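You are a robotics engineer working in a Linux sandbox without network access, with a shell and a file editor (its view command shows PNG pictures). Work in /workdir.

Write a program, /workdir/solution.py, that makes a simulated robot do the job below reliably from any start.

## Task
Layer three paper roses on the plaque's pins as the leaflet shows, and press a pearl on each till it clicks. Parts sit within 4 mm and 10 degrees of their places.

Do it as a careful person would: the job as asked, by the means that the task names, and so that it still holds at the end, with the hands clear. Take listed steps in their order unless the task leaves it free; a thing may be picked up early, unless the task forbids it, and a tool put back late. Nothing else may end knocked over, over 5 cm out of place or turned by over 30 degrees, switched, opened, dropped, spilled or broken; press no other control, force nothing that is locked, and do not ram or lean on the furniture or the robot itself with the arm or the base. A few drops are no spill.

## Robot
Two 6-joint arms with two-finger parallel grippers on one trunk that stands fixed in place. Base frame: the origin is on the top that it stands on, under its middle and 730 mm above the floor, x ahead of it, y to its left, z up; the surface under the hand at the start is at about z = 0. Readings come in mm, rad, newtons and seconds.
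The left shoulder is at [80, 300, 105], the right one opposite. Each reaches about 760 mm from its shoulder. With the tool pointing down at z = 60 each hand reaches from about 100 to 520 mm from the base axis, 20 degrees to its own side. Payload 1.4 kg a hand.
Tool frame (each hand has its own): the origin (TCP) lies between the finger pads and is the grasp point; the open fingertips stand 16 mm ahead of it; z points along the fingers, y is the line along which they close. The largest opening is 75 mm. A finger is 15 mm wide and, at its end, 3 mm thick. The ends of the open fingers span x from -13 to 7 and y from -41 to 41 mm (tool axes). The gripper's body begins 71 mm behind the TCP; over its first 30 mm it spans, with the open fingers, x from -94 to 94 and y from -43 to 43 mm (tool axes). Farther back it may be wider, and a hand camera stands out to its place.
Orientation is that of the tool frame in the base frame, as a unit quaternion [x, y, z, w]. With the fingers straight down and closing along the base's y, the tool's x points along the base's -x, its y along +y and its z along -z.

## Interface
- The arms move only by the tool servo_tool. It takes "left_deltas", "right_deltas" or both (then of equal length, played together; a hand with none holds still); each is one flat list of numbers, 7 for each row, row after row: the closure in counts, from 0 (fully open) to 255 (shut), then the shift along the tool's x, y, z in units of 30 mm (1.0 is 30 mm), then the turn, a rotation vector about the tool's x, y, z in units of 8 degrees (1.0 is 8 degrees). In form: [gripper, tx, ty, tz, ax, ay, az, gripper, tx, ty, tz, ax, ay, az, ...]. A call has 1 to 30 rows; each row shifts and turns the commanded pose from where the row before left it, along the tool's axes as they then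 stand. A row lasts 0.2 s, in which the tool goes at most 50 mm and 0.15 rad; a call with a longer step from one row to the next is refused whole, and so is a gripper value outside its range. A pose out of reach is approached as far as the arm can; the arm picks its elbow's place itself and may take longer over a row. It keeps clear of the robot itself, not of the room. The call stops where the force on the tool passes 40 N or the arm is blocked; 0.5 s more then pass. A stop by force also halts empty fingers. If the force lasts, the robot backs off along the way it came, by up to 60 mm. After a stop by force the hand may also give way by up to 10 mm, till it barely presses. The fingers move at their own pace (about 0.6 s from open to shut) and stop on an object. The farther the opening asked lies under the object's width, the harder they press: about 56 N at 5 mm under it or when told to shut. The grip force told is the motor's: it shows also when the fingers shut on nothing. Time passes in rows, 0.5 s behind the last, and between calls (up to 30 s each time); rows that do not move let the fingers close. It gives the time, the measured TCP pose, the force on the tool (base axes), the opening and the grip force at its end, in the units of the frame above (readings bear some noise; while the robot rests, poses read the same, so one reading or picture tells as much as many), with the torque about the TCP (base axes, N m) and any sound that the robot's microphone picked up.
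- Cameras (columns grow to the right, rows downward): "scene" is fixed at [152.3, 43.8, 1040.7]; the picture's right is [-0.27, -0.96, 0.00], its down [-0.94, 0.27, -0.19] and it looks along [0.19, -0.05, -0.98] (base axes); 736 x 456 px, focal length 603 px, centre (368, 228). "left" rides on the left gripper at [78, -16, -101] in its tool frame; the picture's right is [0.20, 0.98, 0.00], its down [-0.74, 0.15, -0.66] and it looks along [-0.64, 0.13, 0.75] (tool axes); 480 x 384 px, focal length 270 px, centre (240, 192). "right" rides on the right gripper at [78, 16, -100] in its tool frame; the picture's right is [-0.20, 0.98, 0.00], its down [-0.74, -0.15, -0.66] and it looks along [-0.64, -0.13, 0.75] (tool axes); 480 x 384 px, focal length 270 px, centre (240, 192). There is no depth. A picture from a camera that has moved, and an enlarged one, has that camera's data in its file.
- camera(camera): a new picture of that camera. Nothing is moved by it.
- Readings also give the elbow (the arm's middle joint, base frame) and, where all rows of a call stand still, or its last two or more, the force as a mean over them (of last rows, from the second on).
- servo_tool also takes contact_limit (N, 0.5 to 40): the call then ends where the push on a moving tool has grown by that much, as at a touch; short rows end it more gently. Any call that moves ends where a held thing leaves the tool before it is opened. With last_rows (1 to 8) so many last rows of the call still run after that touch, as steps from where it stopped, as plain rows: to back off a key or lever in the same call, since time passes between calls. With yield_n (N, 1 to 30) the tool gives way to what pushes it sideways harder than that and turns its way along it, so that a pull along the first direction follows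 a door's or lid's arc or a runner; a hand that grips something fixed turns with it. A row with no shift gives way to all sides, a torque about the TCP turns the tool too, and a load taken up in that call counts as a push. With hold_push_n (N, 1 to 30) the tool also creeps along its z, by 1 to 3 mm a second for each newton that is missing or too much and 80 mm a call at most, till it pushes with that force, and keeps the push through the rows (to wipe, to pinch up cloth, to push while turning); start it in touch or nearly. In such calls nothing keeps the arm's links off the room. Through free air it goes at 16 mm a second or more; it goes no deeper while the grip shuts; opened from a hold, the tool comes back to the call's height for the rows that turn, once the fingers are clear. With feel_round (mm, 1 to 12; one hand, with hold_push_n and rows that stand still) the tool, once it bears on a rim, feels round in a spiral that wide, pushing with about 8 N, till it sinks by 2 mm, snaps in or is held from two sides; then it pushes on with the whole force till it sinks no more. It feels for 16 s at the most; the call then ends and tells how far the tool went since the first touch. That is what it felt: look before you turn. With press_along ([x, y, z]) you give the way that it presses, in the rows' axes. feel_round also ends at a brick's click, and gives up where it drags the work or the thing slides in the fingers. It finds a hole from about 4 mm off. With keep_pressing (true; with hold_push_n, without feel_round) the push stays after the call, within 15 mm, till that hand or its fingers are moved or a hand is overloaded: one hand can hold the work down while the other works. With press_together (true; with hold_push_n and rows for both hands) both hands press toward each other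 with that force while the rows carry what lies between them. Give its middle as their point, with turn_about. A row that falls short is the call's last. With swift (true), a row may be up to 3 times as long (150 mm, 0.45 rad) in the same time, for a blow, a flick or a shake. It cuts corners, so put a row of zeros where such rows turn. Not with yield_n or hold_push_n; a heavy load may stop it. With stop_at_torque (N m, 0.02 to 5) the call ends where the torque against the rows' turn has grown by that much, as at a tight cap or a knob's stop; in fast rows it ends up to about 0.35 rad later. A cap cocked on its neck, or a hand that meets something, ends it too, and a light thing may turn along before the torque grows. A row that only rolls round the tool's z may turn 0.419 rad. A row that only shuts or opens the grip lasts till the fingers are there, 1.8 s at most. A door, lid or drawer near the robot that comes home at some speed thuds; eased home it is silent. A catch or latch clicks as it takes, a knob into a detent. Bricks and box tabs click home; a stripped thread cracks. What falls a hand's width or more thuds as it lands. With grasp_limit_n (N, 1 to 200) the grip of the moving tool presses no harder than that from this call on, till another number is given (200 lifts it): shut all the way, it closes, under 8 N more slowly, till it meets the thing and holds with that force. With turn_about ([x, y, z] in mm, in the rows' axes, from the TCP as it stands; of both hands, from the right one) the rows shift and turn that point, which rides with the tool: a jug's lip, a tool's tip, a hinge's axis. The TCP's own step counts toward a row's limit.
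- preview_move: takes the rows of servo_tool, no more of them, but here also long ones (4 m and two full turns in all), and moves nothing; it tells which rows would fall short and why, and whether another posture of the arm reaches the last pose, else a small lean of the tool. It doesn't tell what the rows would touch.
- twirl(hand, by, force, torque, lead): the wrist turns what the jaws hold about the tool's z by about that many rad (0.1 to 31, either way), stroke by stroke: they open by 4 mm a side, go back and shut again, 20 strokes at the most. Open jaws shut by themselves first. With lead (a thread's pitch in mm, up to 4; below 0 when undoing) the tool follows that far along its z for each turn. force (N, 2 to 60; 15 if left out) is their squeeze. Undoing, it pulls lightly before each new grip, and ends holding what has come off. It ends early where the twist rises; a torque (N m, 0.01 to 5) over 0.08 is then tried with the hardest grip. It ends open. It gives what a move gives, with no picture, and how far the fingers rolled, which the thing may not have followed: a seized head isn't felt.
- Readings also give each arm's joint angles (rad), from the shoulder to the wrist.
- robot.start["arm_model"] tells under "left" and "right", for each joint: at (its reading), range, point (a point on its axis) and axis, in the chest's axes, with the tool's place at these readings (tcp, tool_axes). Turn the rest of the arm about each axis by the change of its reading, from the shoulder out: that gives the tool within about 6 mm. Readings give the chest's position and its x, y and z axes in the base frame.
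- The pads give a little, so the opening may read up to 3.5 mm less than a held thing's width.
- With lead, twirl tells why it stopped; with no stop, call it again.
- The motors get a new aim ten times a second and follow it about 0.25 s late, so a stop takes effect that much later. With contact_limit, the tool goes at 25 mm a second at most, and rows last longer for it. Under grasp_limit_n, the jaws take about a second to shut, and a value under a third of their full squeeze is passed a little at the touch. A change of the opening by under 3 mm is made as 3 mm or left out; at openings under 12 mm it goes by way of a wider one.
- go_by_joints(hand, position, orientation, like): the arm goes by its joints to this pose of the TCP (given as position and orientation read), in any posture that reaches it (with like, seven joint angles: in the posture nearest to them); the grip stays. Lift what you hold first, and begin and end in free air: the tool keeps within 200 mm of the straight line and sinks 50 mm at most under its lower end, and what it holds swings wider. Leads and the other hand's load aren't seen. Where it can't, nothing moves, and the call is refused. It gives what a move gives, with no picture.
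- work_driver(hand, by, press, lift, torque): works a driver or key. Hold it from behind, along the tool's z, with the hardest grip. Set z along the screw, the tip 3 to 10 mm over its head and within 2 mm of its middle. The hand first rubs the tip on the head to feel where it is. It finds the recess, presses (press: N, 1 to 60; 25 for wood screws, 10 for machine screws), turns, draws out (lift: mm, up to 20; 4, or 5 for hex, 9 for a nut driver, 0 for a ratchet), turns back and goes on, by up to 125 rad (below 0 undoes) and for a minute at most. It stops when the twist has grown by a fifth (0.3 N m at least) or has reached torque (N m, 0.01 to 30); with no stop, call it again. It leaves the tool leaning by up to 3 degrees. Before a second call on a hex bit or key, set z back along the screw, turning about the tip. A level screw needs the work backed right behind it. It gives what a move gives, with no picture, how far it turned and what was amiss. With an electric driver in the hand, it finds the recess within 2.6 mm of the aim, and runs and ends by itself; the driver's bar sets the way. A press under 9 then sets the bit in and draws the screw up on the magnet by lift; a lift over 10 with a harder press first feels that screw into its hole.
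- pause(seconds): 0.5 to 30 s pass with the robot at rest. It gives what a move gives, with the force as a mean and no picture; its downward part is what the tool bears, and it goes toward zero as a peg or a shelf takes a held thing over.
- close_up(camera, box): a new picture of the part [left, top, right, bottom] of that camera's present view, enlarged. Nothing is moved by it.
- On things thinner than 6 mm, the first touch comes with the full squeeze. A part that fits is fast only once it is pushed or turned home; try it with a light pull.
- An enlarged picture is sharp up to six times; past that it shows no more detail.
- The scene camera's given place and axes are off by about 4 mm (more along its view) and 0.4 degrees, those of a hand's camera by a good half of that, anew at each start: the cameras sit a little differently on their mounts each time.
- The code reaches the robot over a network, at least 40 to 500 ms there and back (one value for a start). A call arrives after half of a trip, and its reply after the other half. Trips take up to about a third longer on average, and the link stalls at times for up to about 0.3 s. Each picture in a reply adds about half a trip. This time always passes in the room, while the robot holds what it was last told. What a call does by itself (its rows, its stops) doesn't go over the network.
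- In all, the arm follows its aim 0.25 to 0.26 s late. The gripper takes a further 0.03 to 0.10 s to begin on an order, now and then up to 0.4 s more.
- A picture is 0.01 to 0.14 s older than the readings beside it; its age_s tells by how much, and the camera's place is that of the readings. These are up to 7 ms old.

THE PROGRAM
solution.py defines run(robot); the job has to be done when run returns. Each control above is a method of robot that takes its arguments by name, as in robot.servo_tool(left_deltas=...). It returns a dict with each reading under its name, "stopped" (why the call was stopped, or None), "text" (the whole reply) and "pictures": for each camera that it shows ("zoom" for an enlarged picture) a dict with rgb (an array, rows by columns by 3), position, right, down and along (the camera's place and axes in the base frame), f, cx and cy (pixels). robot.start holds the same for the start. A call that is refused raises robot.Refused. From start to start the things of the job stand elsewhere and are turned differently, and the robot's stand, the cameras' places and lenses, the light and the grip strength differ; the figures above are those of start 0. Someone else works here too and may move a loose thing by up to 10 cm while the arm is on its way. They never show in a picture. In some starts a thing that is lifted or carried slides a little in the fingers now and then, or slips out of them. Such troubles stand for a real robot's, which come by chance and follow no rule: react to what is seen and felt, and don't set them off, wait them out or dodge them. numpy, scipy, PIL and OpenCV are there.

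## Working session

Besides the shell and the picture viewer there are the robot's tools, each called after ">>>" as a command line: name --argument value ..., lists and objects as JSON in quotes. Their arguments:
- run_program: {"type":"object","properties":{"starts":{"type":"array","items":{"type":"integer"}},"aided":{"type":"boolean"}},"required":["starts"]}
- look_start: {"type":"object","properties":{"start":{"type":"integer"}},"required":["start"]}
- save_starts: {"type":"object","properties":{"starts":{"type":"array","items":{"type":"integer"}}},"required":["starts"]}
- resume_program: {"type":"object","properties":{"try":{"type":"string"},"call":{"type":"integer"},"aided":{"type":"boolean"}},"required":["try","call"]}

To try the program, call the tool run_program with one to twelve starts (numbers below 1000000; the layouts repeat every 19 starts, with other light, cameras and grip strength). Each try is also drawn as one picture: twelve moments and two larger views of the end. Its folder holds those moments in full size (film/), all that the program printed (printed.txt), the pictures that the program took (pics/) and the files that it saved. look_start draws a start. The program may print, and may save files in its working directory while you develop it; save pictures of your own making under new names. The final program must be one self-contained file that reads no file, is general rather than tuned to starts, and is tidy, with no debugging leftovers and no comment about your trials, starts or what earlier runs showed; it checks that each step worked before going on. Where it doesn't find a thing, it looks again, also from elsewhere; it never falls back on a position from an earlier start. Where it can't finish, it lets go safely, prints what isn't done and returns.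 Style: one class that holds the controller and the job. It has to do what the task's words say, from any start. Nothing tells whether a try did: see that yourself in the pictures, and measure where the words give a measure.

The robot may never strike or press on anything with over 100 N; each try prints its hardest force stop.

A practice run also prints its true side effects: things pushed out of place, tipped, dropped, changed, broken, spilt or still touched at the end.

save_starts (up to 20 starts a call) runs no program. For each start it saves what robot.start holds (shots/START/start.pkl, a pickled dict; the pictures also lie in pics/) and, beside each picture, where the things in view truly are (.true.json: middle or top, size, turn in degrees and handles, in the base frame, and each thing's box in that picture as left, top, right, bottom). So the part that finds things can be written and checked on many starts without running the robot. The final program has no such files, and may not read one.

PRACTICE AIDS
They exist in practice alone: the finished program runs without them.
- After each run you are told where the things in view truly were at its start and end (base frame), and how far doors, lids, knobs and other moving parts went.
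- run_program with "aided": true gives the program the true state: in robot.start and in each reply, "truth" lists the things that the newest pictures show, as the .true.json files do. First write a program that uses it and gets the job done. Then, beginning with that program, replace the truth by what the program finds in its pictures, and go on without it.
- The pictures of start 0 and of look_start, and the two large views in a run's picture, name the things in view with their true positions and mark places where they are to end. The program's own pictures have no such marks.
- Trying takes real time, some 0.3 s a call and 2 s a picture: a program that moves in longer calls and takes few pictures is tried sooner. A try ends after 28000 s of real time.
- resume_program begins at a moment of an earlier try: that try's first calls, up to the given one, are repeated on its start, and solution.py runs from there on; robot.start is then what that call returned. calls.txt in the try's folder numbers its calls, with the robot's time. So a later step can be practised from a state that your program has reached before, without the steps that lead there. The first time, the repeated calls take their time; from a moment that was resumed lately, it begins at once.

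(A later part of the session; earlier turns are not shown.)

```bash
cd /workdir; cat src/a_head.py src/b_arm.py
```

```text
"""Layer three paper roses on the plaque's pins and press a pearl on each.

The hand cameras find their true place from the grid of the mat, which corrects the soft arms.
Lengths are in mm and angles in rad, in a frame that is tied to the mat's grid.
"""
from contextlib import suppress
from types import SimpleNamespace as Record

import cv2
import numpy as np
from scipy import ndimage
from scipy.spatial.transform import Rotation

SIDES = ("left", "right")
UP = np.array([0.0, 0.0, 1.0])

# The mat, the plaque and its pins (in the plaque's frame, from left to right).
MAT_TOP, GRID = 9.0, 20.0
MAT_HALF = np.array([160.0, 380.0])
PLAQUE_EDGE, PLAQUE_TOP, PIN_TOP = 22.15, 23.0, 53.0
PLAQUE_HALF = np.array([62.0, 114.85])
PINS = np.array([[12.0, 72.0], [24.0, 0.0], [12.0, -72.0]])
# The leaflet stands behind the mat and leans back: its foot from the mat's middle, half its width, its slope.
LEAFLET_FOOT, LEAFLET_HALF, LEAFLET_SLOPE = 186.0, 215.0, 0.36
# Other things, up to this high, lie beyond the mat's right end.
CLUTTER_HEIGHT = 110.0

# The leaflet's recipe: the kinds in their order, and the roses' colours from left to right.
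STEPS = ("leaf", "large", "medium", "small", "pearl")
ROSES = ("pink", "yellow", "teal")
KINDS_OF_COLOUR = dict(green=STEPS[:1], pink=STEPS[1:4], teal=STEPS[1:4], yellow=STEPS[1:], white=STEPS[4:])
# Outlines of the parts (radius, height above the base), and their widths between the pads.
PROFILES = dict(leaf=((12, 0), (12, 4.5), (23, 7.5), (27.7, 11.8)), large=((10.5, 0), (10.5, 4.5), (19, 7.2), (23.3, 12)),
                medium=((9, 0), (9, 4.5), (14.7, 7.2), (17.5, 13.2)), small=((7.5, 0), (7.5, 4.5), (10.2, 7.5), (11.8, 13.4)),
                pearl=((6.25, 0), (6.25, 7.5), (7, 13.2), (5.9, 16), (3.6, 17.5), (0.5, 18)))
WIDTHS = dict(leaf=58.0, large=47.0, medium=36.0, small=25.0, pearl=14.0)
# The tilts, in degrees, in which a part can rest on level ground.
RESTS = dict(leaf=(0, 180), large=(0, 180), medium=(0, 180), small=(0, 61, 180), pearl=(0, 90, 180))
SQUEEZE = dict(leaf=4, large=4, medium=4, small=4, pearl=20)
# Up to this lean of the tool, in degrees, its camera still sees the hole of a held part.
HOLE_IN_VIEW = dict(leaf=24, large=20, medium=12, small=4, pearl=12)
NAMES = dict(leaf="leaf layer", large="large petal layer", medium="medium petal layer", small="small petal layer", pearl="pearl")
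# Heights above a part's base: its middle, a layer's hub, the next layer's base, a pearl's sleeve and its top.
MIDDLE, HUB, PITCH, SLEEVE, PEARL = 7.0, 4.5, 5.5, 7.5, 18.0
# The radius of a layer's hole, and how far it rises for each rad that the layer tips.
HOLE, TIPPING_LEVER = 2.55, 14.0

# The gripper, in its tool frame: straight pieces of one finger's outline, with sample counts.
TIP = 16.0
FINGER_OUTLINE = (((-7.0, -0.1, 14.3), (-46.7, 2.1, -29.8), 14), ((5.7, 2.5, 16.4), (6.0, 7.0, -8.1), 10),
                  ((6.2, 8.8, -15.2), (6.3, 19.8, -41.6), 12), ((6.7, 2.1, 13.9), (4.1, 2.6, 17.8), 4),
                  ((4.8, 0.3, 16.0), (-2.4, 0.2, 15.8), 5))
# Cuts through a finger: how far ahead, its rear edge, its thickness.
FINGER_SECTIONS = ((16, -8, 3), (4, -17, 5), (-8, -27, 7), (-19, -37, 11), (-30, -47, 15), (-46, -61, 20), (-62, -75, 25))
FULL_OPENING, SPARE_OPENING = 75.0, 14.0
CAMERA, WRIST = (78.0, 0.0, -101.0), (0.0, 0.0, -200.0)
# Leans of the tool from straight down: to take and set down parts, and to turn over one that lies on its face.
LEANS = np.radians([-40, -36, -32, -28, -22, -15, -8, 0, 4, 8, 12, 16, 20, 24, 28, 32, 36, 40])
FLIP_LEANS = np.radians([-60, 60])
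CLEAR_HEIGHT, SHOULDER_HEIGHT = 80.0, 105.0
# Where each hand looks first: distance from its arm's foot, degrees to its own side, height, lean.
FIRST_LOOKS = ((360, -20, 115, 0), (370, -45, 115, 0), (210, -65, 115, -8), (140, -35, 110, -10), (140, 25, 125, -5), (250, 15, 135, 0))
PARKING = (170, 50, 170, 15)
# Ways to look the table over: the shift of the grid of looks, and their height.
SEARCHES = (((0, 0), 110), ((-60, 80), 140), ((10, -50), 105), ((-30, 30), 125))

# How far a joint trails its aim through friction, before anything is learnt.
FRICTION = np.array([0.006, 0.023, 0.019, 0.015, 0.012, 0.015])
FRICTION_BIAS = np.array([0.0, -0.005, 0.002, -0.001, 0.0, 0.0])
# The most that a part is pushed onto its pin with (N), and the shoulder's stiffness (N mm per rad).
GENTLE_PUSH, SHOULDER_STIFFNESS = 4.5, 80000.0
# Spread of the arm's errors: joint zeros, sag, play, base place, tool mount, local remainder.
ERROR_SPREAD = np.r_[[0.012, 0.015, 0.025, 0.04, 0.03, 0.05], [1e-6, 0.006, 0.015, 0.02, 0.008, 1e-6], [0.0008] * 6,
                     [40.0, 40.0, 2.5], [0.7] * 3, [0.003] * 3, [0.7] * 3, [0.003] * 3]
ERROR_MEAN = np.r_[[0, -0.01, 0, 0, 0, 0], [0, 0.012, 0, 0.05, 0.005, 0],
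                   [-0.003, -0.0015, -0.0005, -0.001, -0.002, -0.001], [0] * 15]


def frame(rotation=None, position=(0.0, 0.0, 0.0)):
    pose = np.eye(4)
    if rotation is not None:
        pose[:3, :3] = rotation
    pose[:3, 3] = position
    return pose


def turn(vector):
    return cv2.Rodrigues(np.asarray(vector, float))[0]


def turn_vector(rotation):
    return Rotation.from_matrix(rotation).as_rotvec()


def inverse(pose):
    return frame(pose[:3, :3].T, -pose[:3, :3].T @ pose[:3, 3])


def carry(pose, points):
    return np.asarray(points, float) @ pose[:3, :3].T + pose[:3, 3]


def difference(pose, other):
    """The shift and the turn, in outer axes, that lead from other to pose."""
    return np.r_[pose[:3, 3] - other[:3, 3], turn_vector(pose[:3, :3] @ other[:3, :3].T)]


def nudged(pose, step):
    return frame(turn(step[3:6]) @ pose[:3, :3], pose[:3, 3] + step[:3])


def lifted(pose, rise):
    return frame(pose[:3, :3], pose[:3, 3] + rise * UP)


def unit(vectors):
    return vectors / np.linalg.norm(vectors, axis=-1, keepdims=True)


def square_up(matrix):
    left, _, right = np.linalg.svd(np.asarray(matrix, float))
    return left @ right


def attitude(heading, lean):
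    """Tool orientation with the camera behind the fingers, which lean from straight down toward the heading."""
    return turn([0, 0, heading]) @ turn([0, -lean, 0]) @ np.diag([-1.0, 1.0, -1.0])


def pose_with(rotation, place, point=(0.0, 0.0, TIP)):
    """Tool pose that brings a point of the tool, by default between the fingertips, to a place."""
    return frame(rotation, place - rotation @ point)


def circle(radius, count=48):
    angle = np.arange(count) * 2 * np.pi / count
    return radius * np.c_[np.cos(angle), np.sin(angle), np.zeros(count)]


def box_distance(offsets, half):
    """Distance of points from the edge of a centred rectangle; below zero inside."""
    beyond = abs(offsets) - half
    return np.linalg.norm(np.maximum(beyond, 0), axis=-1) + np.minimum(beyond.max(-1), 0)


def wrapped(angle):
    return (angle + np.pi) % (2 * np.pi) - np.pi


def standing(axes):
    """Rotations that tip the z axis over to these directions."""
    hinge = np.cross(UP, axes + np.array([1e-9, 0, 0]))
    angle = np.arccos(np.clip(axes[..., 2:], -1, 1))
    return Rotation.from_rotvec(unit(hinge) * angle).as_matrix()


def skin(kind):
    """Points all over a part's hull, from its middle, and their normals, as long as their share of the area."""
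    corners = np.array([(0, 0), *PROFILES[kind], (0, PROFILES[kind][-1][1])], float)
    spacing, points, normals = 0.9 + WIDTHS[kind] / 25, [], []
    for first, last in zip(corners, corners[1:]):
        outward, upward = last - first
        area = np.pi * (first[0] + last[0]) * np.hypot(outward, upward)
        index = np.arange(int(area / spacing ** 2) + 1) + 0.5
        share = index / len(index)
        if outward:
            share = (np.sqrt(first[0] ** 2 + share * (last[0] ** 2 - first[0] ** 2)) - first[0]) / outward
        spokes = np.c_[np.cos(2.4 * index), np.sin(2.4 * index), 0 * index]
        points.append((first[0] + share * outward)[:, None] * spokes + np.outer(first[1] + share * upward - MIDDLE, UP))
        normals.append(unit(upward * spokes - outward * UP) * area / len(index))
    return np.vstack(points), np.vstack(normals)


def project(view, points, pose=None):
    local = carry(inverse(view.pose if pose is None else pose), points)
    return local[..., :2] / np.maximum(local[..., 2:], 1.0) * view.focal + view.centre


def rays(view, pixels, pose=None):
    flat = (np.asarray(pixels, float) - view.centre) / view.focal
    return np.concatenate([flat, np.ones(flat.shape[:-1] + (1,))], -1) @ (view.pose if pose is None else pose)[:3, :3].T


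def on_level(view, pixels, height):
    ray = rays(view, pixels)
    return view.pose[:3, 3] + ray * (height - view.pose[2, 3]) / np.minimum(ray[..., 2:], -1e-3)


def sample(image, pixels):
    """The image's values at any array of pixel places; zero outside."""
    flat = np.asarray(pixels, np.float32).reshape(-1, 2)
    padded = np.zeros(((len(flat) // 1024 + 1) * 1024, 2), np.float32)
    padded[:len(flat)] = flat
    values = cv2.remap(image, padded.reshape(-1, 1024, 2), None, cv2.INTER_LINEAR)
    return values.reshape((-1,) + image.shape[2:])[:len(flat)].reshape(np.shape(pixels)[:-1] + image.shape[2:])


def widened(mask, radius):
    return cv2.distanceTransform((~mask).astype(np.uint8), cv2.DIST_L2, 5) <= radius


def opened(mask, radius):
    """What is left of a mask where a disc of this radius fits into it."""
    return widened(~widened(~mask, radius), radius) & mask


def slopes(view, blur):
    """Gradients of brightness and of two hues, along the columns and along the rows."""
    level = np.log(view.rgb.astype(np.float32) + 10)
    level = np.dstack([level.mean(2), level[..., 0] - level[..., 2], level[..., 0] - level[..., 1]])
    return [ndimage.gaussian_filter(level, (blur, blur, 0), order=order) for order in ((0, 1, 0), (1, 0, 0))]


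def edge_strength(gradients, pixels, normals):
    across = sample(gradients[0], pixels) * normals[..., :1] + sample(gradients[1], pixels) * normals[..., 1:]
    return np.linalg.norm(across, axis=-1)


def outline(view, points, tangents, pose=None):
    """Pixels of points on a curve, and the curve's normals there."""
    pixels = project(view, points, pose)
    along = unit(project(view, points + 0.01 * unit(tangents), pose) - pixels + 1e-9)
    return pixels, along[..., ::-1] * [1, -1]


class RoseJob:
    """The controller of the two arms, and the job."""

    def __init__(self, robot):
        self.robot = robot
        self.hands = {side: self.new_hand(side) for side in SIDES if robot}  # DEV: self.hands = {side: self.new_hand(side) for side in SIDES}
        self.mat = self.plaque = None
        self.parts, self.last_seen = [], {}
        self.heights = [0] * len(ROSES)
        self.has_clicked = self.may_be_on_pin = self.sees_plaque = False
        self.skins = {kind: skin(kind) for kind in STEPS}
        self.random = np.random.default_rng(0)

    # ---------------------------------------------------------------- the arms

    def new_hand(self, side):
        start = self.robot.start
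        model, real = start["arm_model"][side], [0, 1, 3, 4, 5, 6]
        chest = np.array(start["chest position"])
        hand = Record(side=side, zero=np.array(model["at"])[real], limits=np.array(model["range"])[real],
                      points=np.array(model["point"])[real] + chest, axes=unit(np.array(model["axis"])[real]),
                      rest=frame(square_up(np.transpose(model["tool_axes"])), model["tcp"] + chest),
                      errors=ERROR_MEAN.copy(), doubt=np.diag(ERROR_SPREAD ** 2),
                      friction=np.array([-FRICTION, FRICTION]) + FRICTION_BIAS, play=np.zeros(6), stuck=np.zeros(6),
                      grip=0, load=None, goal=None, misses=[], middle=0.0, mat_colour=np.array([120.0, 100.0, 100.0]), knows_mat=False, parked=False, adrift=False)
        hand.joints = self.joints_of(hand, start)
        hand.aim = hand.joints.copy()
        hand.opening = start[side + "_opening"]
        hand.mount = inverse(self.chain(hand, hand.joints)[0]) @ self.view_of(start["pictures"][side]).pose
        hand.told_mount = hand.mount
        return hand

    @staticmethod
    def chain(hand, joints):
        """Pose of the tool at these joint angles, and its Jacobian."""
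        rotation, shift = np.eye(3), np.zeros(3)
        points, axes = np.empty((6, 3)), np.empty((6, 3))
        for index, (axis, point, angle) in enumerate(zip(hand.axes, hand.points, joints - hand.zero)):
            points[index], axes[index] = rotation @ point + shift, rotation @ axis
            rotation = rotation @ turn(axis * angle)
            shift = points[index] - rotation @ point
        pose = frame(rotation, shift) @ hand.rest
        return pose, np.vstack([np.cross(axes, pose[:3, 3] - points).T, axes.T])

    def joints_of(self, hand, reply):
        """Joint angles of a reply, sharpened by its finer reading of the tool's place."""
        joints = np.delete(reply[hand.side + "_joint angles"], 2)
        pose, jacobian = self.chain(hand, joints)
        lever = jacobian[:3]
        miss = reply[hand.side + "_position"] - pose[:3, 3]
        return joints + lever.T @ np.linalg.solve(lever @ lever.T + 1e4 * np.eye(3), miss)

    def bending(self, hand, joints):
        """How the joint errors (zeros, sag under weight, play) add to the joint angles."""
        pose, jacobian = self.chain(hand, joints)
        weight = -(jacobian[2] + np.cross(jacobian[3:].T, pose[:3, :3] @ [-40, 0, -130])[:, 2]) / 400
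        return np.hstack([np.eye(6), np.diag(weight), np.diag(hand.play)])

    def tool(self, hand, joints=None):
        """True pose of the tool, as far as the arm's errors are known."""
        joints = hand.joints if joints is None else joints
        pose = self.chain(hand, joints + self.bending(hand, joints) @ hand.errors[:18])[0] @ nudged(np.eye(4), hand.errors[21:27])
        return nudged(pose, hand.errors[27:] + np.r_[hand.errors[18:21], 0, 0, 0])

    def camera(self, hand):
        """True pose of the hand's camera, and how it depends on the arm's errors."""
        tool = self.tool(hand)
        pose = tool @ hand.mount
        swing = np.eye(6)
        swing[:3, 3:] = np.cross(pose[:3, 3] - tool[:3, 3], np.eye(3))
        joints = swing @ self.chain(hand, hand.joints)[1] @ self.bending(hand, hand.joints)
        return pose, np.hstack([joints, np.eye(6)[:, :3], swing @ np.kron(np.eye(2), tool[:3, :3]), swing])

    def learn(self, hand, pose, certainty):
        """Kalman update of the arm's errors from a camera pose with its information matrix."""
        before, doubt = hand.errors.copy(), hand.doubt
        for _ in range(3):
            expected, effect = self.camera(hand)
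            gain = doubt @ effect.T @ np.linalg.solve(certainty @ effect @ doubt @ effect.T + np.eye(6), certainty)
            hand.errors = before + gain @ (difference(pose, expected) + effect @ (hand.errors - before))
        hand.doubt = doubt - gain @ effect @ doubt

    def reach(self, hand, pose, margin=0.06):
        """Joint readings at which the tool truly has this pose; None if it is out of reach."""
        goal = nudged(pose, -hand.errors[27:] - np.r_[hand.errors[18:21], 0, 0, 0]) @ inverse(nudged(np.eye(4), hand.errors[21:27]))
        outward = goal[:2, 3] - hand.points[0, :2]
        bearing = np.arctan2(outward[1], outward[0])
        roll = wrapped(np.arctan2(-goal[0, 1], goal[1, 1]) - bearing)
        joints = np.array([bearing * hand.axes[0, 2], 0.3, 1.5, 1.0, np.pi / 2, roll * hand.axes[5, 2]])
        for _ in range(14):
            now, jacobian = self.chain(hand, joints)
            step = np.linalg.lstsq(jacobian, difference(goal, now), rcond=None)[0]
            joints = joints + step / max(1.0, abs(step).max() / 0.5)
            if abs(step).max() < 1e-3:
                joints = joints - self.bending(hand, joints - hand.errors[:6]) @ hand.errors[:18]
                inside = (joints > hand.limits[:, 0] + margin) & (joints < hand.limits[:, 1] - margin)
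                return joints if inside.all() and joints[2] > 0.35 else None
        return None

    def reach_leaning(self, hand, pose):
        """Like reach, but the tool leans outward about its fingertips as far as it must."""
        tips = carry(pose, [0, 0, TIP])
        axis = np.cross(unit(np.r_[tips[:2] - hand.points[0, :2], 0]), UP)
        for lean in np.radians([0, 1, 2, 4, 6, 9, 12, 16, 20, 25, 30, 36]):
            joints = self.reach(hand, pose_with(turn(axis * lean) @ pose[:3, :3], tips), 0.04)
            if joints is not None:
                return joints
        return None

    # ---------------------------------------------------------------- moving

    def note(self, reply):
        """Take over a reply's readings."""
        for hand in self.hands.values():
            joints = self.joints_of(hand, reply)
            moved = np.linalg.norm(joints - hand.joints)
            if moved > 0.003:
                fade = np.r_[np.ones(27), np.full(6, np.exp(-0.05 - moved / 0.4))]
                hand.errors = hand.errors * fade
                hand.doubt = hand.doubt * np.outer(fade, fade) + np.diag(ERROR_SPREAD ** 2 * (1 - fade ** 2))
            hand.joints, hand.opening = joints, reply[hand.side + "_opening"]
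        self.has_clicked |= any(sound in str(reply.get("heard")) for sound in ("snap", "click"))
        return reply

    def rows_to(self, hand, aim):
        """Rows that take the commanded pose on to a joint aim."""
        step = inverse(self.chain(hand, hand.aim)[0]) @ self.chain(hand, aim)[0]
        shift, twist = step[:3, 3], turn_vector(step[:3, :3])
        if np.linalg.norm(shift) > 48 or np.linalg.norm(twist) > 0.145:
            return self.rows_to(hand, (hand.aim + aim) / 2) + self.rows_to(hand, aim)
        hand.aim = np.array(aim)
        return [[hand.grip, *(shift / 30), *(twist / np.radians(8))]]

    def play_aims(self, hand, aims, **options):
        """Send joint aims to the arm, one row or more for each."""
        rows = [row for aim in aims for row in self.rows_to(hand, aim)]
        was_adrift, hand.adrift = hand.adrift, True
        for first in range(0, len(rows), 30):
            deltas = np.round(rows[first:first + 30], 7).ravel().tolist()
            reply = self.note(self.robot.servo_tool(**{hand.side + "_deltas": deltas}, **options))
            if reply["stopped"] or "out of reach" in reply["text"]:
                raise RuntimeError(reply["stopped"] or "the arm can't get there")
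        hand.adrift = was_adrift
        if hand.load and hand.opening < hand.load.width - 5:
            raise RuntimeError("the part has slipped out of the fingers")

    def restate(self, hand):
        """Command the tool's pose outright, since rows drift from it where the arm falls short."""
        pose = self.chain(hand, hand.aim)[0]
        self.note(self.robot.go_by_joints(hand=hand.side, position=pose[:3, 3].tolist(), like=np.insert(hand.aim, 2, 0).tolist(),
                                          orientation=Rotation.from_matrix(pose[:3, :3]).as_quat().tolist()))
        hand.adrift = False

    def regain(self, hand):
        """After a move that was cut short, lift the tool and make its commanded pose known again."""
        for swing in (0.0, 0.15, 0.15, 0.3):
            hand.aim = hand.joints
            aside = hand.joints - np.eye(6)[0] * swing * np.sign(hand.joints[0])
            higher = self.above(hand, aside, max(CLEAR_HEIGHT + 10 - self.lowest(self.tool(hand)), 10))
            with suppress(RuntimeError):
                self.pass_through(hand, [aside, higher] if swing else [higher], 15)
                break
        self.restate(hand)

    def follow(self, hand, path):
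        """Lead the joints along a path, aiming ahead of each by its friction, and leave them slack at its end."""
        start, aims = hand.joints, []
        place, sense = start.copy(), np.zeros(6)
        middle, half = hand.friction.mean(0), np.diff(hand.friction, axis=0)[0] / 2
        for joints in path:
            moving = abs(joints - place) > 0.0008
            sense = np.where(moving, np.sign(joints - place), sense)
            place = np.where(moving, joints, place)
            aims.append(place + middle + sense * half + hand.stuck * (hand.stuck * sense > 0))
        aims = np.clip(aims + aims[-1:] * 2 + [place + middle], *(hand.limits + [0.002, -0.002]).T)
        self.play_aims(hand, aims)
        if abs(hand.joints - place).max() > 0.15:
            hand.adrift = True
            raise RuntimeError("the arm hasn't followed")
        went = hand.joints - start
        stayed = (abs(went) < 0.0012) & (abs(place - start) < 0.02)
        hand.stuck = np.where(stayed, np.clip(hand.stuck * (hand.stuck * sense >= 0) + 0.15 * sense * FRICTION,
                                              -0.6 * FRICTION, 0.6 * FRICTION), 0)
        for index in np.flatnonzero(sense * ~stayed):
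            lag = np.clip(sense[index] * (aims[-2, index] - hand.joints[index]), 0.4 * FRICTION[index], 1.7 * FRICTION[index])
            side = int(sense[index] > 0)
            hand.friction[side, index] += 0.25 * (sense[index] * lag - hand.friction[side, index])
        hand.play = np.where(sense * ~stayed != 0, sense, hand.play)

    def leg(self, hand, start, end, step=30.0):
        """Joint path that takes the tool straight from start to end, easing in and out."""
        first, last = self.chain(hand, start)[0], self.chain(hand, end)[0]
        length = max(np.linalg.norm(last[:3, 3] - first[:3, 3]) / step, abs(end - start).max() / 0.12)
        share = np.linspace(0, 1, int(1.3 * length) + 3)[1:]
        base = hand.points[0, :2]
        nearest = min(np.linalg.norm(first[:2, 3] - base), np.linalg.norm(last[:2, 3] - base), 280)
        path = []
        for part in share - 0.6 * np.sin(2 * np.pi * share) / (2 * np.pi):
            joints = start + part * (end - start)
            goal = first[:3, 3] + part * (last[:3, 3] - first[:3, 3])
            goal[:2] = base + (goal[:2] - base) * max(1.0, nearest / np.linalg.norm(goal[:2] - base))
            for _ in range(3):
                pose, jacobian = self.chain(hand, joints)
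                spread = np.array([[1, 0, 0, 0, 0, 0], [0, 1, 0, -1, 0, 0], [0, 0, 1, -1, 0, 0]], float).T
                if joints[3] > hand.limits[3, 1] - 0.06:
                    spread[3] = 0
                joints = joints + spread @ np.linalg.solve(jacobian[:3] @ spread, goal - pose[:3, 3])
                joints = np.clip(joints, hand.limits[:, 0] + 0.05, hand.limits[:, 1] - 0.05)
            path.append(joints)
        return path[:-1] + [end]

    def pass_through(self, hand, stops, step):
        path = [hand.joints]
        for joints in stops:
            path += self.leg(hand, path[-1], joints, step)
        self.follow(hand, path[1:])

    def above(self, hand, joints, rise):
        """Joint angles with the tool higher than at these: straight up, or else by the shoulder alone."""
        higher = self.reach_leaning(hand, lifted(self.tool(hand, joints), rise))
        return joints + np.eye(6)[1] * rise / self.chain(hand, joints)[1][2, 1] if higher is None else higher

    def go(self, hand, pose, step=30.0, rise=0.0, fall=0.0):
        """Take the tool straight to a true pose, but for a rise at the start and a fall at the end."""
        end = self.reach_leaning(hand, pose)
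        if end is None:
            raise RuntimeError("a pose is out of reach")
        stops = [self.above(hand, joints, height) for joints, height in ((hand.joints, rise), (end, fall)) if height > 5]
        self.pass_through(hand, stops + [end], step)

    def levers(self, hand, place):
        """How each joint moves a place that rides with the tool."""
        jacobian = self.chain(hand, hand.joints)[1]
        return jacobian[:3] + np.cross(jacobian[3:].T, place - self.tool(hand)[:3, 3]).T

    def sink(self, hand, point, height):
        """Lower a point of the tool to a height by the shoulder alone; where it touches, push with a few newtons at most."""
        lever = -self.levers(hand, carry(self.tool(hand), point))[2, 1]
        aim, friction, hand.play[1] = hand.aim.copy(), hand.friction[1, 1], 1
        aim[1] = hand.joints[1] + friction
        for _ in range(14):
            now, lag = carry(self.tool(hand), point)[2], aim[1] - hand.joints[1]
            if now > PIN_TOP + 1:
                friction = min(lag, 2 * FRICTION[1])
            step = min(now - height + 0.5, 3.0, (friction + GENTLE_PUSH * lever / SHOULDER_STIFFNESS - lag) * lever)
            if step < 0.5:
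                break
            aim[1] += step / lever
            self.play_aims(hand, [aim] * 2)
        aim[1] = hand.joints[1] + hand.friction[:, 1].mean()
        self.play_aims(hand, [aim] * 2)

    def shift(self, hand, place, by, leeway=0.7):
        """Shift a place that rides with the tool a little, by two wrist joints and, beyond its leeway, the shoulder."""
        lever, change = self.levers(hand, place), np.zeros(6)
        change[[1, 3, 4]] = np.linalg.solve(lever[:, [1, 3, 4]], by)
        change[abs(change) * np.linalg.norm(lever, axis=0) < [1, leeway, 1, 0.25, 0.25, 1]] = 0
        self.follow(hand, [hand.joints + change])

    def bear_down(self, hand, most, is_through):
        """Press straight down, harder and harder, by aiming up to so many mm too deep; then ease off."""
        slack, lever = hand.aim, self.chain(hand, hand.joints)[1][2]
        for excess in np.arange(10.0, most + 1, 4.0):
            self.play_aims(hand, [slack - excess * lever / (lever @ lever)] * 3)
            if is_through():
                break
        self.play_aims(hand, [slack] * 2)

    def set_grip(self, hand, opening, rows=1, **options):
        hand.grip = int(round(np.clip(255 * (1 - opening / FULL_OPENING), 0, 255)))
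        self.play_aims(hand, [hand.aim] * rows, **options)
```

```bash
cd /workdir; cat src/c_see.py src/d_hole.py
```

```text
    # ---------------------------------------------------------------- the cameras' true places

    @staticmethod
    def view_of(picture):
        pose = frame(square_up(np.transpose([picture["right"], picture["down"], picture["along"]])), picture["position"])
        return Record(rgb=np.asarray(picture["rgb"]), focal=picture["f"], pose=pose,
                      centre=np.array([picture["cx"], picture["cy"]]) - 0.5)

    def hand_view(self, hand, picture):
        """A picture from the hand, with the camera's pose; the joint readings are brought up to its time."""
        view = self.view_of(picture)
        pose, jacobian = self.chain(hand, hand.joints)
        hand.joints = hand.joints + np.linalg.solve(jacobian, difference(view.pose @ inverse(hand.told_mount), pose))
        view.pose, view.side = self.camera(hand)[0], hand.side
        return view

    def look(self, hand):
        view = self.hand_view(hand, self.robot.camera(camera=hand.side)["pictures"][hand.side])
        self.locate(hand, view)
        return view

    def enlarge(self, hand, view, point, radius):
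        """An enlarged picture round a point of the view that the hand still has."""
        size = np.array(view.rgb.shape[1::-1], float)
        half = size / size[1] * max(radius * view.focal / np.linalg.norm(point - view.pose[:3, 3]), size[1] / 12)
        middle = np.clip(project(view, point), half, size - half)
        box = np.r_[middle - half, middle + half].round().tolist()
        close = self.hand_view(hand, self.robot.close_up(camera=hand.side, box=box)["pictures"]["zoom"])
        close.scale = close.focal / np.linalg.norm(point - view.pose[:3, 3])
        close.free = self.free_of_gripper(hand, close)
        left, top, right, bottom = map(int, box)
        gain = np.median(close.rgb, (0, 1)) / np.median(view.rgb[top:bottom, left:right], (0, 1))
        close.mat_colour = view.mat_colour * gain
        return close

    @staticmethod
    def finger_outline(opening):
        points, tangents = [], []
        for sign in (-1, 1):
            for first, last, count in FINGER_OUTLINE:
                ends = (np.array([first, last]) + [0, opening / 2, 0]) * [1, sign, 1]
                points.append(np.linspace(ends[0], ends[1], count))
                tangents.append(np.tile(ends[1] - ends[0], (count, 1)))
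        return np.vstack(points), np.vstack(tangents)

    def fit_mount(self, hand, views):
        """Find where the camera sits on the gripper from the outline of the open fingers."""
        view, told = views[0], hand.mount
        gradients = [slopes(each, 1.2) for each in views]
        points, tangents = self.finger_outline(FULL_OPENING)

        def strength(pixels, normals):
            return np.mean([np.minimum(edge_strength(each, pixels, normals), 0.12) for each in gradients], 0)

        shifts = np.mgrid[-7:7.1:0.5, -7:7.1:0.5, -12:12.1:1.0].reshape(3, -1).T @ told[:3, :3].T
        score = strength(project(view, points - shifts[:, None], told), outline(view, points, tangents, told)[1])
        change = np.r_[shifts[np.minimum(score, 0.05).mean(1).argmax()], 0, 0, 0]
        for span in (2.5, 1.5, 1.2, 1.2):
            pixels, normals = outline(view, points, tangents, nudged(told, change))
            offsets = np.linspace(-span, span, 31)
            found = strength(pixels[:, None] + offsets[:, None] * normals[:, None], normals[:, None])
            miss = (found ** 6) @ offsets / ((found ** 6).sum(1) + 1e-15)
            weight = np.minimum(found.max(1) / 0.05, 1) / (1 + (2 * miss / span) ** 2) / 0.4 ** 2
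            effect = np.transpose([((project(view, points, nudged(told, change + 1e-4 * each)) - pixels) * normals).sum(1)
                                   for each in np.eye(6)]) / 1e-4
            prior = np.diag([1 / 4.0 ** 2] * 3 + [1 / 0.003 ** 2] * 3)
            change += np.linalg.solve((effect.T * weight) @ effect + prior, (effect.T * weight) @ miss - prior @ change)
        hand.mount = nudged(told, change)

    @staticmethod
    def free_of_gripper(hand, view):
        """1 where the view shows the room, 0 on its own gripper and at its border."""
        finger = np.array([(7, 0, 16), (7, 3, 16), (-6, 0, 16), (-6, 3, 16), (7, 8, -12), (-30, 0, -12), (7, 0, -12)])
        root = np.array([(7, 8, -12), (-30, 0, -12), (7, 0, -12), (8, 28, -55), (-75, 0, -62), (10, -1, -70), (8, 30, -70)])
        shapes = [(shape + [0, hand.opening / 2, 0]) * [1, sign, 1] for shape in (finger, root) for sign in (-1, 1)]
        shapes.append(np.array([(x, y, z) for x in (-60, 8) for y in (-60, 60) for z in (-68, -90)]))
        free = np.zeros(view.rgb.shape[:2], np.float32)
        free[1:-1, 1:-1] = 1
        for shape in shapes:
            cv2.fillConvexPoly(free, cv2.convexHull(project(view, shape, hand.mount).round().astype(np.int32)), 0)
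        return cv2.erode(free, np.ones((5, 5), np.uint8))

    @staticmethod
    def grid_pieces(view):
        """Straight pieces of the mat's light lines: their ends, the axis that they cross, and their lengths."""
        rgb = view.rgb.astype(np.float32)
        level = np.log(rgb.mean(2) + 8)
        du, dv, duu, duv, dvv = (ndimage.gaussian_filter(level, 1.1, order=order)
                                 for order in ((0, 1), (1, 0), (0, 2), (1, 1), (2, 0)))
        bend = (duu + dvv) / 2 - np.hypot((duu - dvv) / 2, duv)
        angle = np.arctan2(-2 * duv, dvv - duu) / 2
        normal = np.dstack([np.cos(angle), np.sin(angle)])
        offset = -(du * normal[..., 0] + dv * normal[..., 1]) / np.minimum(bend, -1e-6)
        red, green, blue = np.moveaxis(cv2.GaussianBlur(rgb, (0, 0), 2.0), 2, 0)
        ridge = (bend < -0.006) & (abs(duu + dvv - bend) < -0.45 * bend) & (abs(offset) * abs(normal).max(2) < 0.6)
        ridge &= (red > 0.98 * green) & (red < 1.5 * green) & (blue > 0.8 * green) & (blue < 1.12 * red)
        ridge[:3] = ridge[-3:] = ridge[:, :3] = ridge[:, -3:] = False
        rows, columns = np.nonzero(ridge)
        pixels = np.c_[columns, rows] + normal[ridge] * offset[ridge][:, None]
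        run = abs(on_level(view, pixels + normal[ridge][:, ::-1] * [1, -1], MAT_TOP) - on_level(view, pixels, MAT_TOP))
        pieces = []
        for axis in (0, 1):
            chosen = (run[:, axis] < 0.58 * run[:, 1 - axis]) & (rays(view, pixels)[:, 2] < -0.2)
            mask = np.zeros(ridge.shape, np.uint8)
            mask[rows[chosen], columns[chosen]] = 1
            count, labels = cv2.connectedComponents(mask)
            label, own = labels[rows[chosen], columns[chosen]], pixels[chosen]
            size = np.maximum(np.bincount(label, minlength=count), 1)
            middle = np.transpose([np.bincount(label, each, count) / size for each in own.T])
            u, v = (own - middle[label]).T
            uu, uv, vv = (np.bincount(label, each, count) / size for each in (u * u, u * v, v * v))
            long = (uu + vv) / 2 + np.hypot((uu - vv) / 2, uv)
            slant = np.arctan2(2 * uv, uu - vv) / 2
            half = np.c_[np.cos(slant), np.sin(slant)] * np.sqrt(long)[:, None]
            straight = (size >= 7) & (uu + vv - long < 0.35 ** 2)
            pieces.append(np.c_[middle - half, middle + half, np.full(count, axis), np.minimum(size, 40)][straight])
        pieces = np.vstack(pieces)
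        return pieces[:, :4].reshape(-1, 2, 2), pieces[:, 4].astype(int), pieces[:, 5]

    @staticmethod
    def rough_grid_pose(view, ends, axis, size):
        """Camera pose from the grid alone, but for whole cells sideways."""
        pose = view.pose.copy()
        along = np.eye(3)[1 - axis]
        for tolerance in (0.1, 0.07, 0.05, 0.03, 0.02, 0.015, 0.01, 0.01):
            sight = rays(view, ends, pose)
            plane = unit(np.cross(sight[:, 0], sight[:, 1]))
            miss, effect = (plane * along).sum(1), np.cross(plane, along)
            weight = size ** 2 / (1 + (miss / tolerance) ** 2) ** 2
            pose[:3, :3] = turn(-np.linalg.solve((effect.T * weight) @ effect + np.eye(3),
                                                 (effect.T * weight) @ miss)) @ pose[:3, :3]
        sight = rays(view, ends.mean(1), pose)
        spread = sight[:, :2] / np.maximum(-sight[:, 2:], 0.05)
        weight = size * (abs(miss) < 0.04) / (1 + (spread ** 2).sum(1))
        heights = pose[2, 3] - MAT_TOP + np.arange(-25, 25, 0.5)
        waves = np.exp(2j * np.pi * heights[:, None] * spread[np.arange(len(axis)), axis] / GRID)
        phases = np.transpose([waves @ (weight * (axis == each)) for each in (0, 1)])
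        best = abs(phases).sum(1).argmax()
        place = -np.angle(phases[best]) * GRID / (2 * np.pi)
        pose[:3, 3] = *(place + np.round((pose[:2, 3] - place) / GRID) * GRID), heights[best] + MAT_TOP
        return pose

    @staticmethod
    def fit_grid(view, ends, axis, size, pose, prior):
        """Refine a camera pose on the grid: the pose, its information matrix and the pieces that fit."""
        pixels, axis, size = ends.reshape(-1, 2), np.repeat(axis, 2), np.repeat(size, 2)
        index, expected = np.arange(len(axis)), view.pose
        for tolerance in (6, 4, 3, 2, 1.5, 1, 0.7, 0.5, 0.4, 0.4):
            sight = rays(view, pixels, pose)
            fall = np.minimum(sight[:, 2], -0.05)
            depth = (MAT_TOP - pose[2, 3]) / fall
            slide = np.eye(3)[axis] - np.outer(sight[index, axis] / fall, UP)
            scale = view.focal / depth / np.linalg.norm(slide, axis=1)
            miss = ((pose[axis, 3] + sight[index, axis] * depth + GRID / 2) % GRID - GRID / 2) * scale
            effect = np.c_[slide, np.cross(sight * depth[:, None], slide)] * scale[:, None]
            weight = size / 20 / (1 + (miss / tolerance) ** 2) ** 2 / max(0.3, tolerance / 2) ** 2
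            certainty = (effect.T * weight) @ effect
            pose = nudged(pose, -np.linalg.solve(certainty + prior,
                                                 (effect.T * weight) @ miss + prior @ difference(pose, expected)))
        return pose, certainty, (abs(miss) < 0.7).reshape(-1, 2).all(1)

    def locate(self, hand, view):
        """Give a hand's view its true pose, and learn the arm's errors from it."""
        view.pose, effect = self.camera(hand)
        view.side, view.opening, view.on_grid = hand.side, hand.opening, np.zeros((0, 2))
        view.free = self.free_of_gripper(hand, view)
        ends, axis, size = self.grid_pieces(view)
        useful = sample(view.free, ends.mean(1)) > 0.99
        if hand.knows_mat:
            useful &= box_distance(on_level(view, ends.mean(1), MAT_TOP)[:, :2] - self.mat, MAT_HALF) < 0
        ends, axis, size = ends[useful], axis[useful], size[useful]
        doubt = effect @ hand.doubt @ effect.T
        for roughly in (False, True)[int(np.trace(doubt[:3, :3]) > 3.0 ** 2):] if len(axis) >= 10 else ():
            start = self.rough_grid_pose(view, ends, axis, size) if roughly else view.pose
            prior = np.linalg.inv(doubt) / (100 if roughly else 1)
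            pose, _, fits = self.fit_grid(view, ends, axis, size, start, prior)
            places = on_level(view, ends.mean(1), MAT_TOP)[:, :2]
            near = np.linalg.norm(places - places[:, None], axis=2) < 1.5 * GRID
            gridded = (near @ (size * fits) > 0.6 * (near @ size)) & (near @ (fits & (axis == 0))) & (near @ (fits & (axis == 1)))
            if (gridded & fits).sum() >= (30 if roughly else 10) and size[gridded].sum() > 0.25 * size.sum():
                pose, certainty, fits = self.fit_grid(view, ends[gridded], axis[gridded], size[gridded], pose, prior)
                if roughly:
                    pose[:2, 3] -= self.whole_cells(difference(pose, view.pose), doubt)
                self.learn(hand, pose, certainty)
                view.pose = self.camera(hand)[0]
                lines = on_level(view, ends[gridded][fits].mean(1), MAT_TOP)
                view.on_grid = lines[:, :2]
                hand.mat_colour = np.median(sample(view.rgb, project(view, lines + [5, 5, 0])), 0)
                break
        view.mat_colour = hand.mat_colour

    @staticmethod
    def whole_cells(miss, doubt):
        """By how many whole cells a grid pose is off, judged by how the arm's errors hang together."""
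        likely = doubt[:2, 2:] @ np.linalg.solve(doubt[2:, 2:], miss[2:])
        return np.round((miss[:2] - likely) / GRID) * GRID

    # ---------------------------------------------------------------- the plaque

    def plaque_frame(self, place=None):
        x, y, angle = self.plaque if place is None else place
        return frame(turn([0, 0, angle]), (x, y, 0))

    def pin(self, index):
        return carry(self.plaque_frame(), [*PINS[index], PIN_TOP])

    def plaque_outline(self, view):
        """Points, in the plaque's frame, where the view sees its top edge right against the mat, and outward normals."""
        eye = carry(inverse(self.plaque_frame()), view.pose[:3, 3])
        points, normals = [np.zeros((0, 3))], [np.zeros((0, 3))]
        for axis in (0, 1):
            for sign in (-1, 1):
                if sign * eye[axis] < PLAQUE_HALF[axis] + 4:
                    run = np.arange(4 - PLAQUE_HALF[1 - axis], PLAQUE_HALF[1 - axis] - 3, 3.0)
                    edge = np.full((len(run), 3), PLAQUE_EDGE)
                    edge[:, axis], edge[:, 1 - axis] = sign * PLAQUE_HALF[axis], run
                    points.append(edge)
                    normals.append(np.tile(sign * np.eye(3)[axis], (len(run), 1)))
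        return np.vstack(points), np.vstack(normals)

    def find_plaque(self, views):
        """Rough place of the plaque: the white rectangle in the views, seen from above."""
        cell, corner = 2.0, np.array([60.0, -400.0])
        places = np.dstack([*np.moveaxis(np.moveaxis(np.mgrid[:260, :400], 0, 2) * cell + corner, 2, 0),
                            np.full((260, 400), PLAQUE_TOP)])
        vote = np.zeros(places.shape[:2], np.float32)
        for view in views:
            pixels = project(view, places)
            white = (sample(view.rgb, pixels) / view.mat_colour).min(2) > 1.4
            vote += (2 * white - 1) * (sample(view.free, pixels) > 0.99)
        best = (0.0, None)
        for angle in np.radians(np.arange(-45, 46, 1.5)):
            local = abs(np.moveaxis(np.mgrid[-75:76, -75:76], 0, 2) * cell @ turn([0, 0, angle])[:2, :2]) - PLAQUE_HALF
            shape = np.where(local.max(2) < 0, 1.0, np.where(local.max(2) < 14, -2.0, 0.0)).astype(np.float32)
            score = cv2.filter2D(np.sign(vote), -1, shape, borderType=cv2.BORDER_CONSTANT)
            if score.max() > best[0]:
                best = score.max(), np.r_[np.array(np.unravel_index(score.argmax(), score.shape)) * cell + corner, angle]
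        return best[1] if best[0] * cell ** 2 > 0.3 * 4 * PLAQUE_HALF.prod() else None

    def track_plaque(self, view):
        """Refine the plaque's place, together with the camera's, on its edges; False if they aren't there."""
        hand = self.hands[view.side]
        effect = self.camera(hand)[1]
        prior = np.zeros((9, 9))
        prior[:6, :6] = np.linalg.inv(effect @ hand.doubt @ effect.T)
        prior[6:, 6:] = np.diag([1 / 3.0 ** 2, 1 / 3.0 ** 2, 1 / 0.03 ** 2])
        points, outward = self.plaque_outline(view)
        level = ndimage.gaussian_filter(view.rgb.min(2).astype(np.float32), 0.7)
        change = np.zeros(9)

        def pixels_of(change, shift=0.0):
            places = carry(self.plaque_frame(self.plaque + change[6:]), points + shift * outward)
            return project(view, places, nudged(view.pose, change))

        free = sample(view.free, pixels_of(change)) > 0.99
        for span in (9.0, 5.0, 2.5, 2.0):
            pixels = pixels_of(change)
            normals = outline(view, carry(self.plaque_frame(), points), np.cross(UP, outward) @ self.plaque_frame()[:3, :3].T)[1]
            normals *= np.sign(((pixels_of(change, 0.5) - pixels) * normals).sum(1))[:, None]
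            offsets = np.arange(-span, span + 0.01, 0.25)
            line = pixels[:, None] + offsets[:, None] * normals[:, None]
            inner, outer = sample(level, line - 0.7 * normals[:, None]), sample(level, line + 0.7 * normals[:, None])
            drop = np.maximum(inner - outer, 0)
            best = drop.argmax(1)
            sharp = drop * (abs(offsets - offsets[best][:, None]) <= 1.0)
            miss = sharp ** 3 @ offsets / ((sharp ** 3).sum(1) + 1e-9)
            edge = pixels + miss[:, None] * normals
            found = free & (sample(level, edge - 2 * normals) > 1.45 * sample(level, edge + 2 * normals) + 4)
            found &= (best > 0) & (best < len(offsets) - 1)
            effect = np.transpose([((pixels_of(change + 1e-4 * each) - pixels) * normals).sum(1) for each in np.eye(9)]) / 1e-4
            step = np.zeros(9)
            for tolerance in (span, span / 2, span / 4):
                weight = found / (1 + ((miss - effect @ step) / tolerance) ** 2) ** 2 / 0.6 ** 2
                step = np.linalg.solve((effect.T * weight) @ effect + prior, (effect.T * weight) @ miss - prior @ change)
            change += step
        fits = found & (abs(miss - effect @ step) < 0.8)
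        fewest = min((fits & (outward[:, axis] != 0)).sum() for axis in (0, 1))
        view.plaque_fit = int(fewest), int(fits.sum()), int(free.sum())  # DEV
        unmoved = np.linalg.norm(change[6:] * [1, 1, 100]) < 1.0
        if (fewest < 6 and not unmoved) or fits.sum() < max(15, 0.35 * free.sum()):
            return False
        self.plaque = self.plaque + change[6:]
        self.learn(hand, nudged(view.pose, change), np.diag([1e4] * 3 + [1e8] * 3))
        view.pose = self.camera(hand)[0]
        return True

    def find_mark(self, close, kind, base, axis):
        """Pixel of a part's base, found near base by the rims of a layer's hole or a pearl's sleeve, and how clear they are."""
        spokes = circle(1) @ standing(axis).T
        sight = close.pose[:3, 3] - base
        slant = sight / (sight @ axis) - axis
        if kind == "pearl":
            radius, height, upper = PROFILES[kind][0][0], SLEEVE, spokes @ unit(slant) > 0.4
            lower = upper
        else:
            radius, height, upper = HOLE, HUB, np.ones(len(spokes), bool)
            lower = np.linalg.norm(HOLE * spokes + HUB * slant, axis=1) < HOLE - 0.3
        points = base + np.vstack([radius * spokes[lower], radius * spokes[upper] + height * axis])
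        pixels, normals = outline(close, points, np.cross(axis, np.vstack([spokes[lower], spokes[upper]])))
        gradients = slopes(close, 1.3)
        best, usual = np.zeros(2), None
        for width, step in ((3.5 * close.scale, 1.0), (1.5, 0.1)):
            shifts = best + np.mgrid[-width:width + 0.01:step, -width:width + 0.01:step].reshape(2, -1).T
            score = np.sqrt(edge_strength(gradients, pixels + shifts[:, None], normals)).mean(1)
            best, usual = shifts[score.argmax()], usual or np.median(score)
        return project(close, base) + best, score.max() / usual
```

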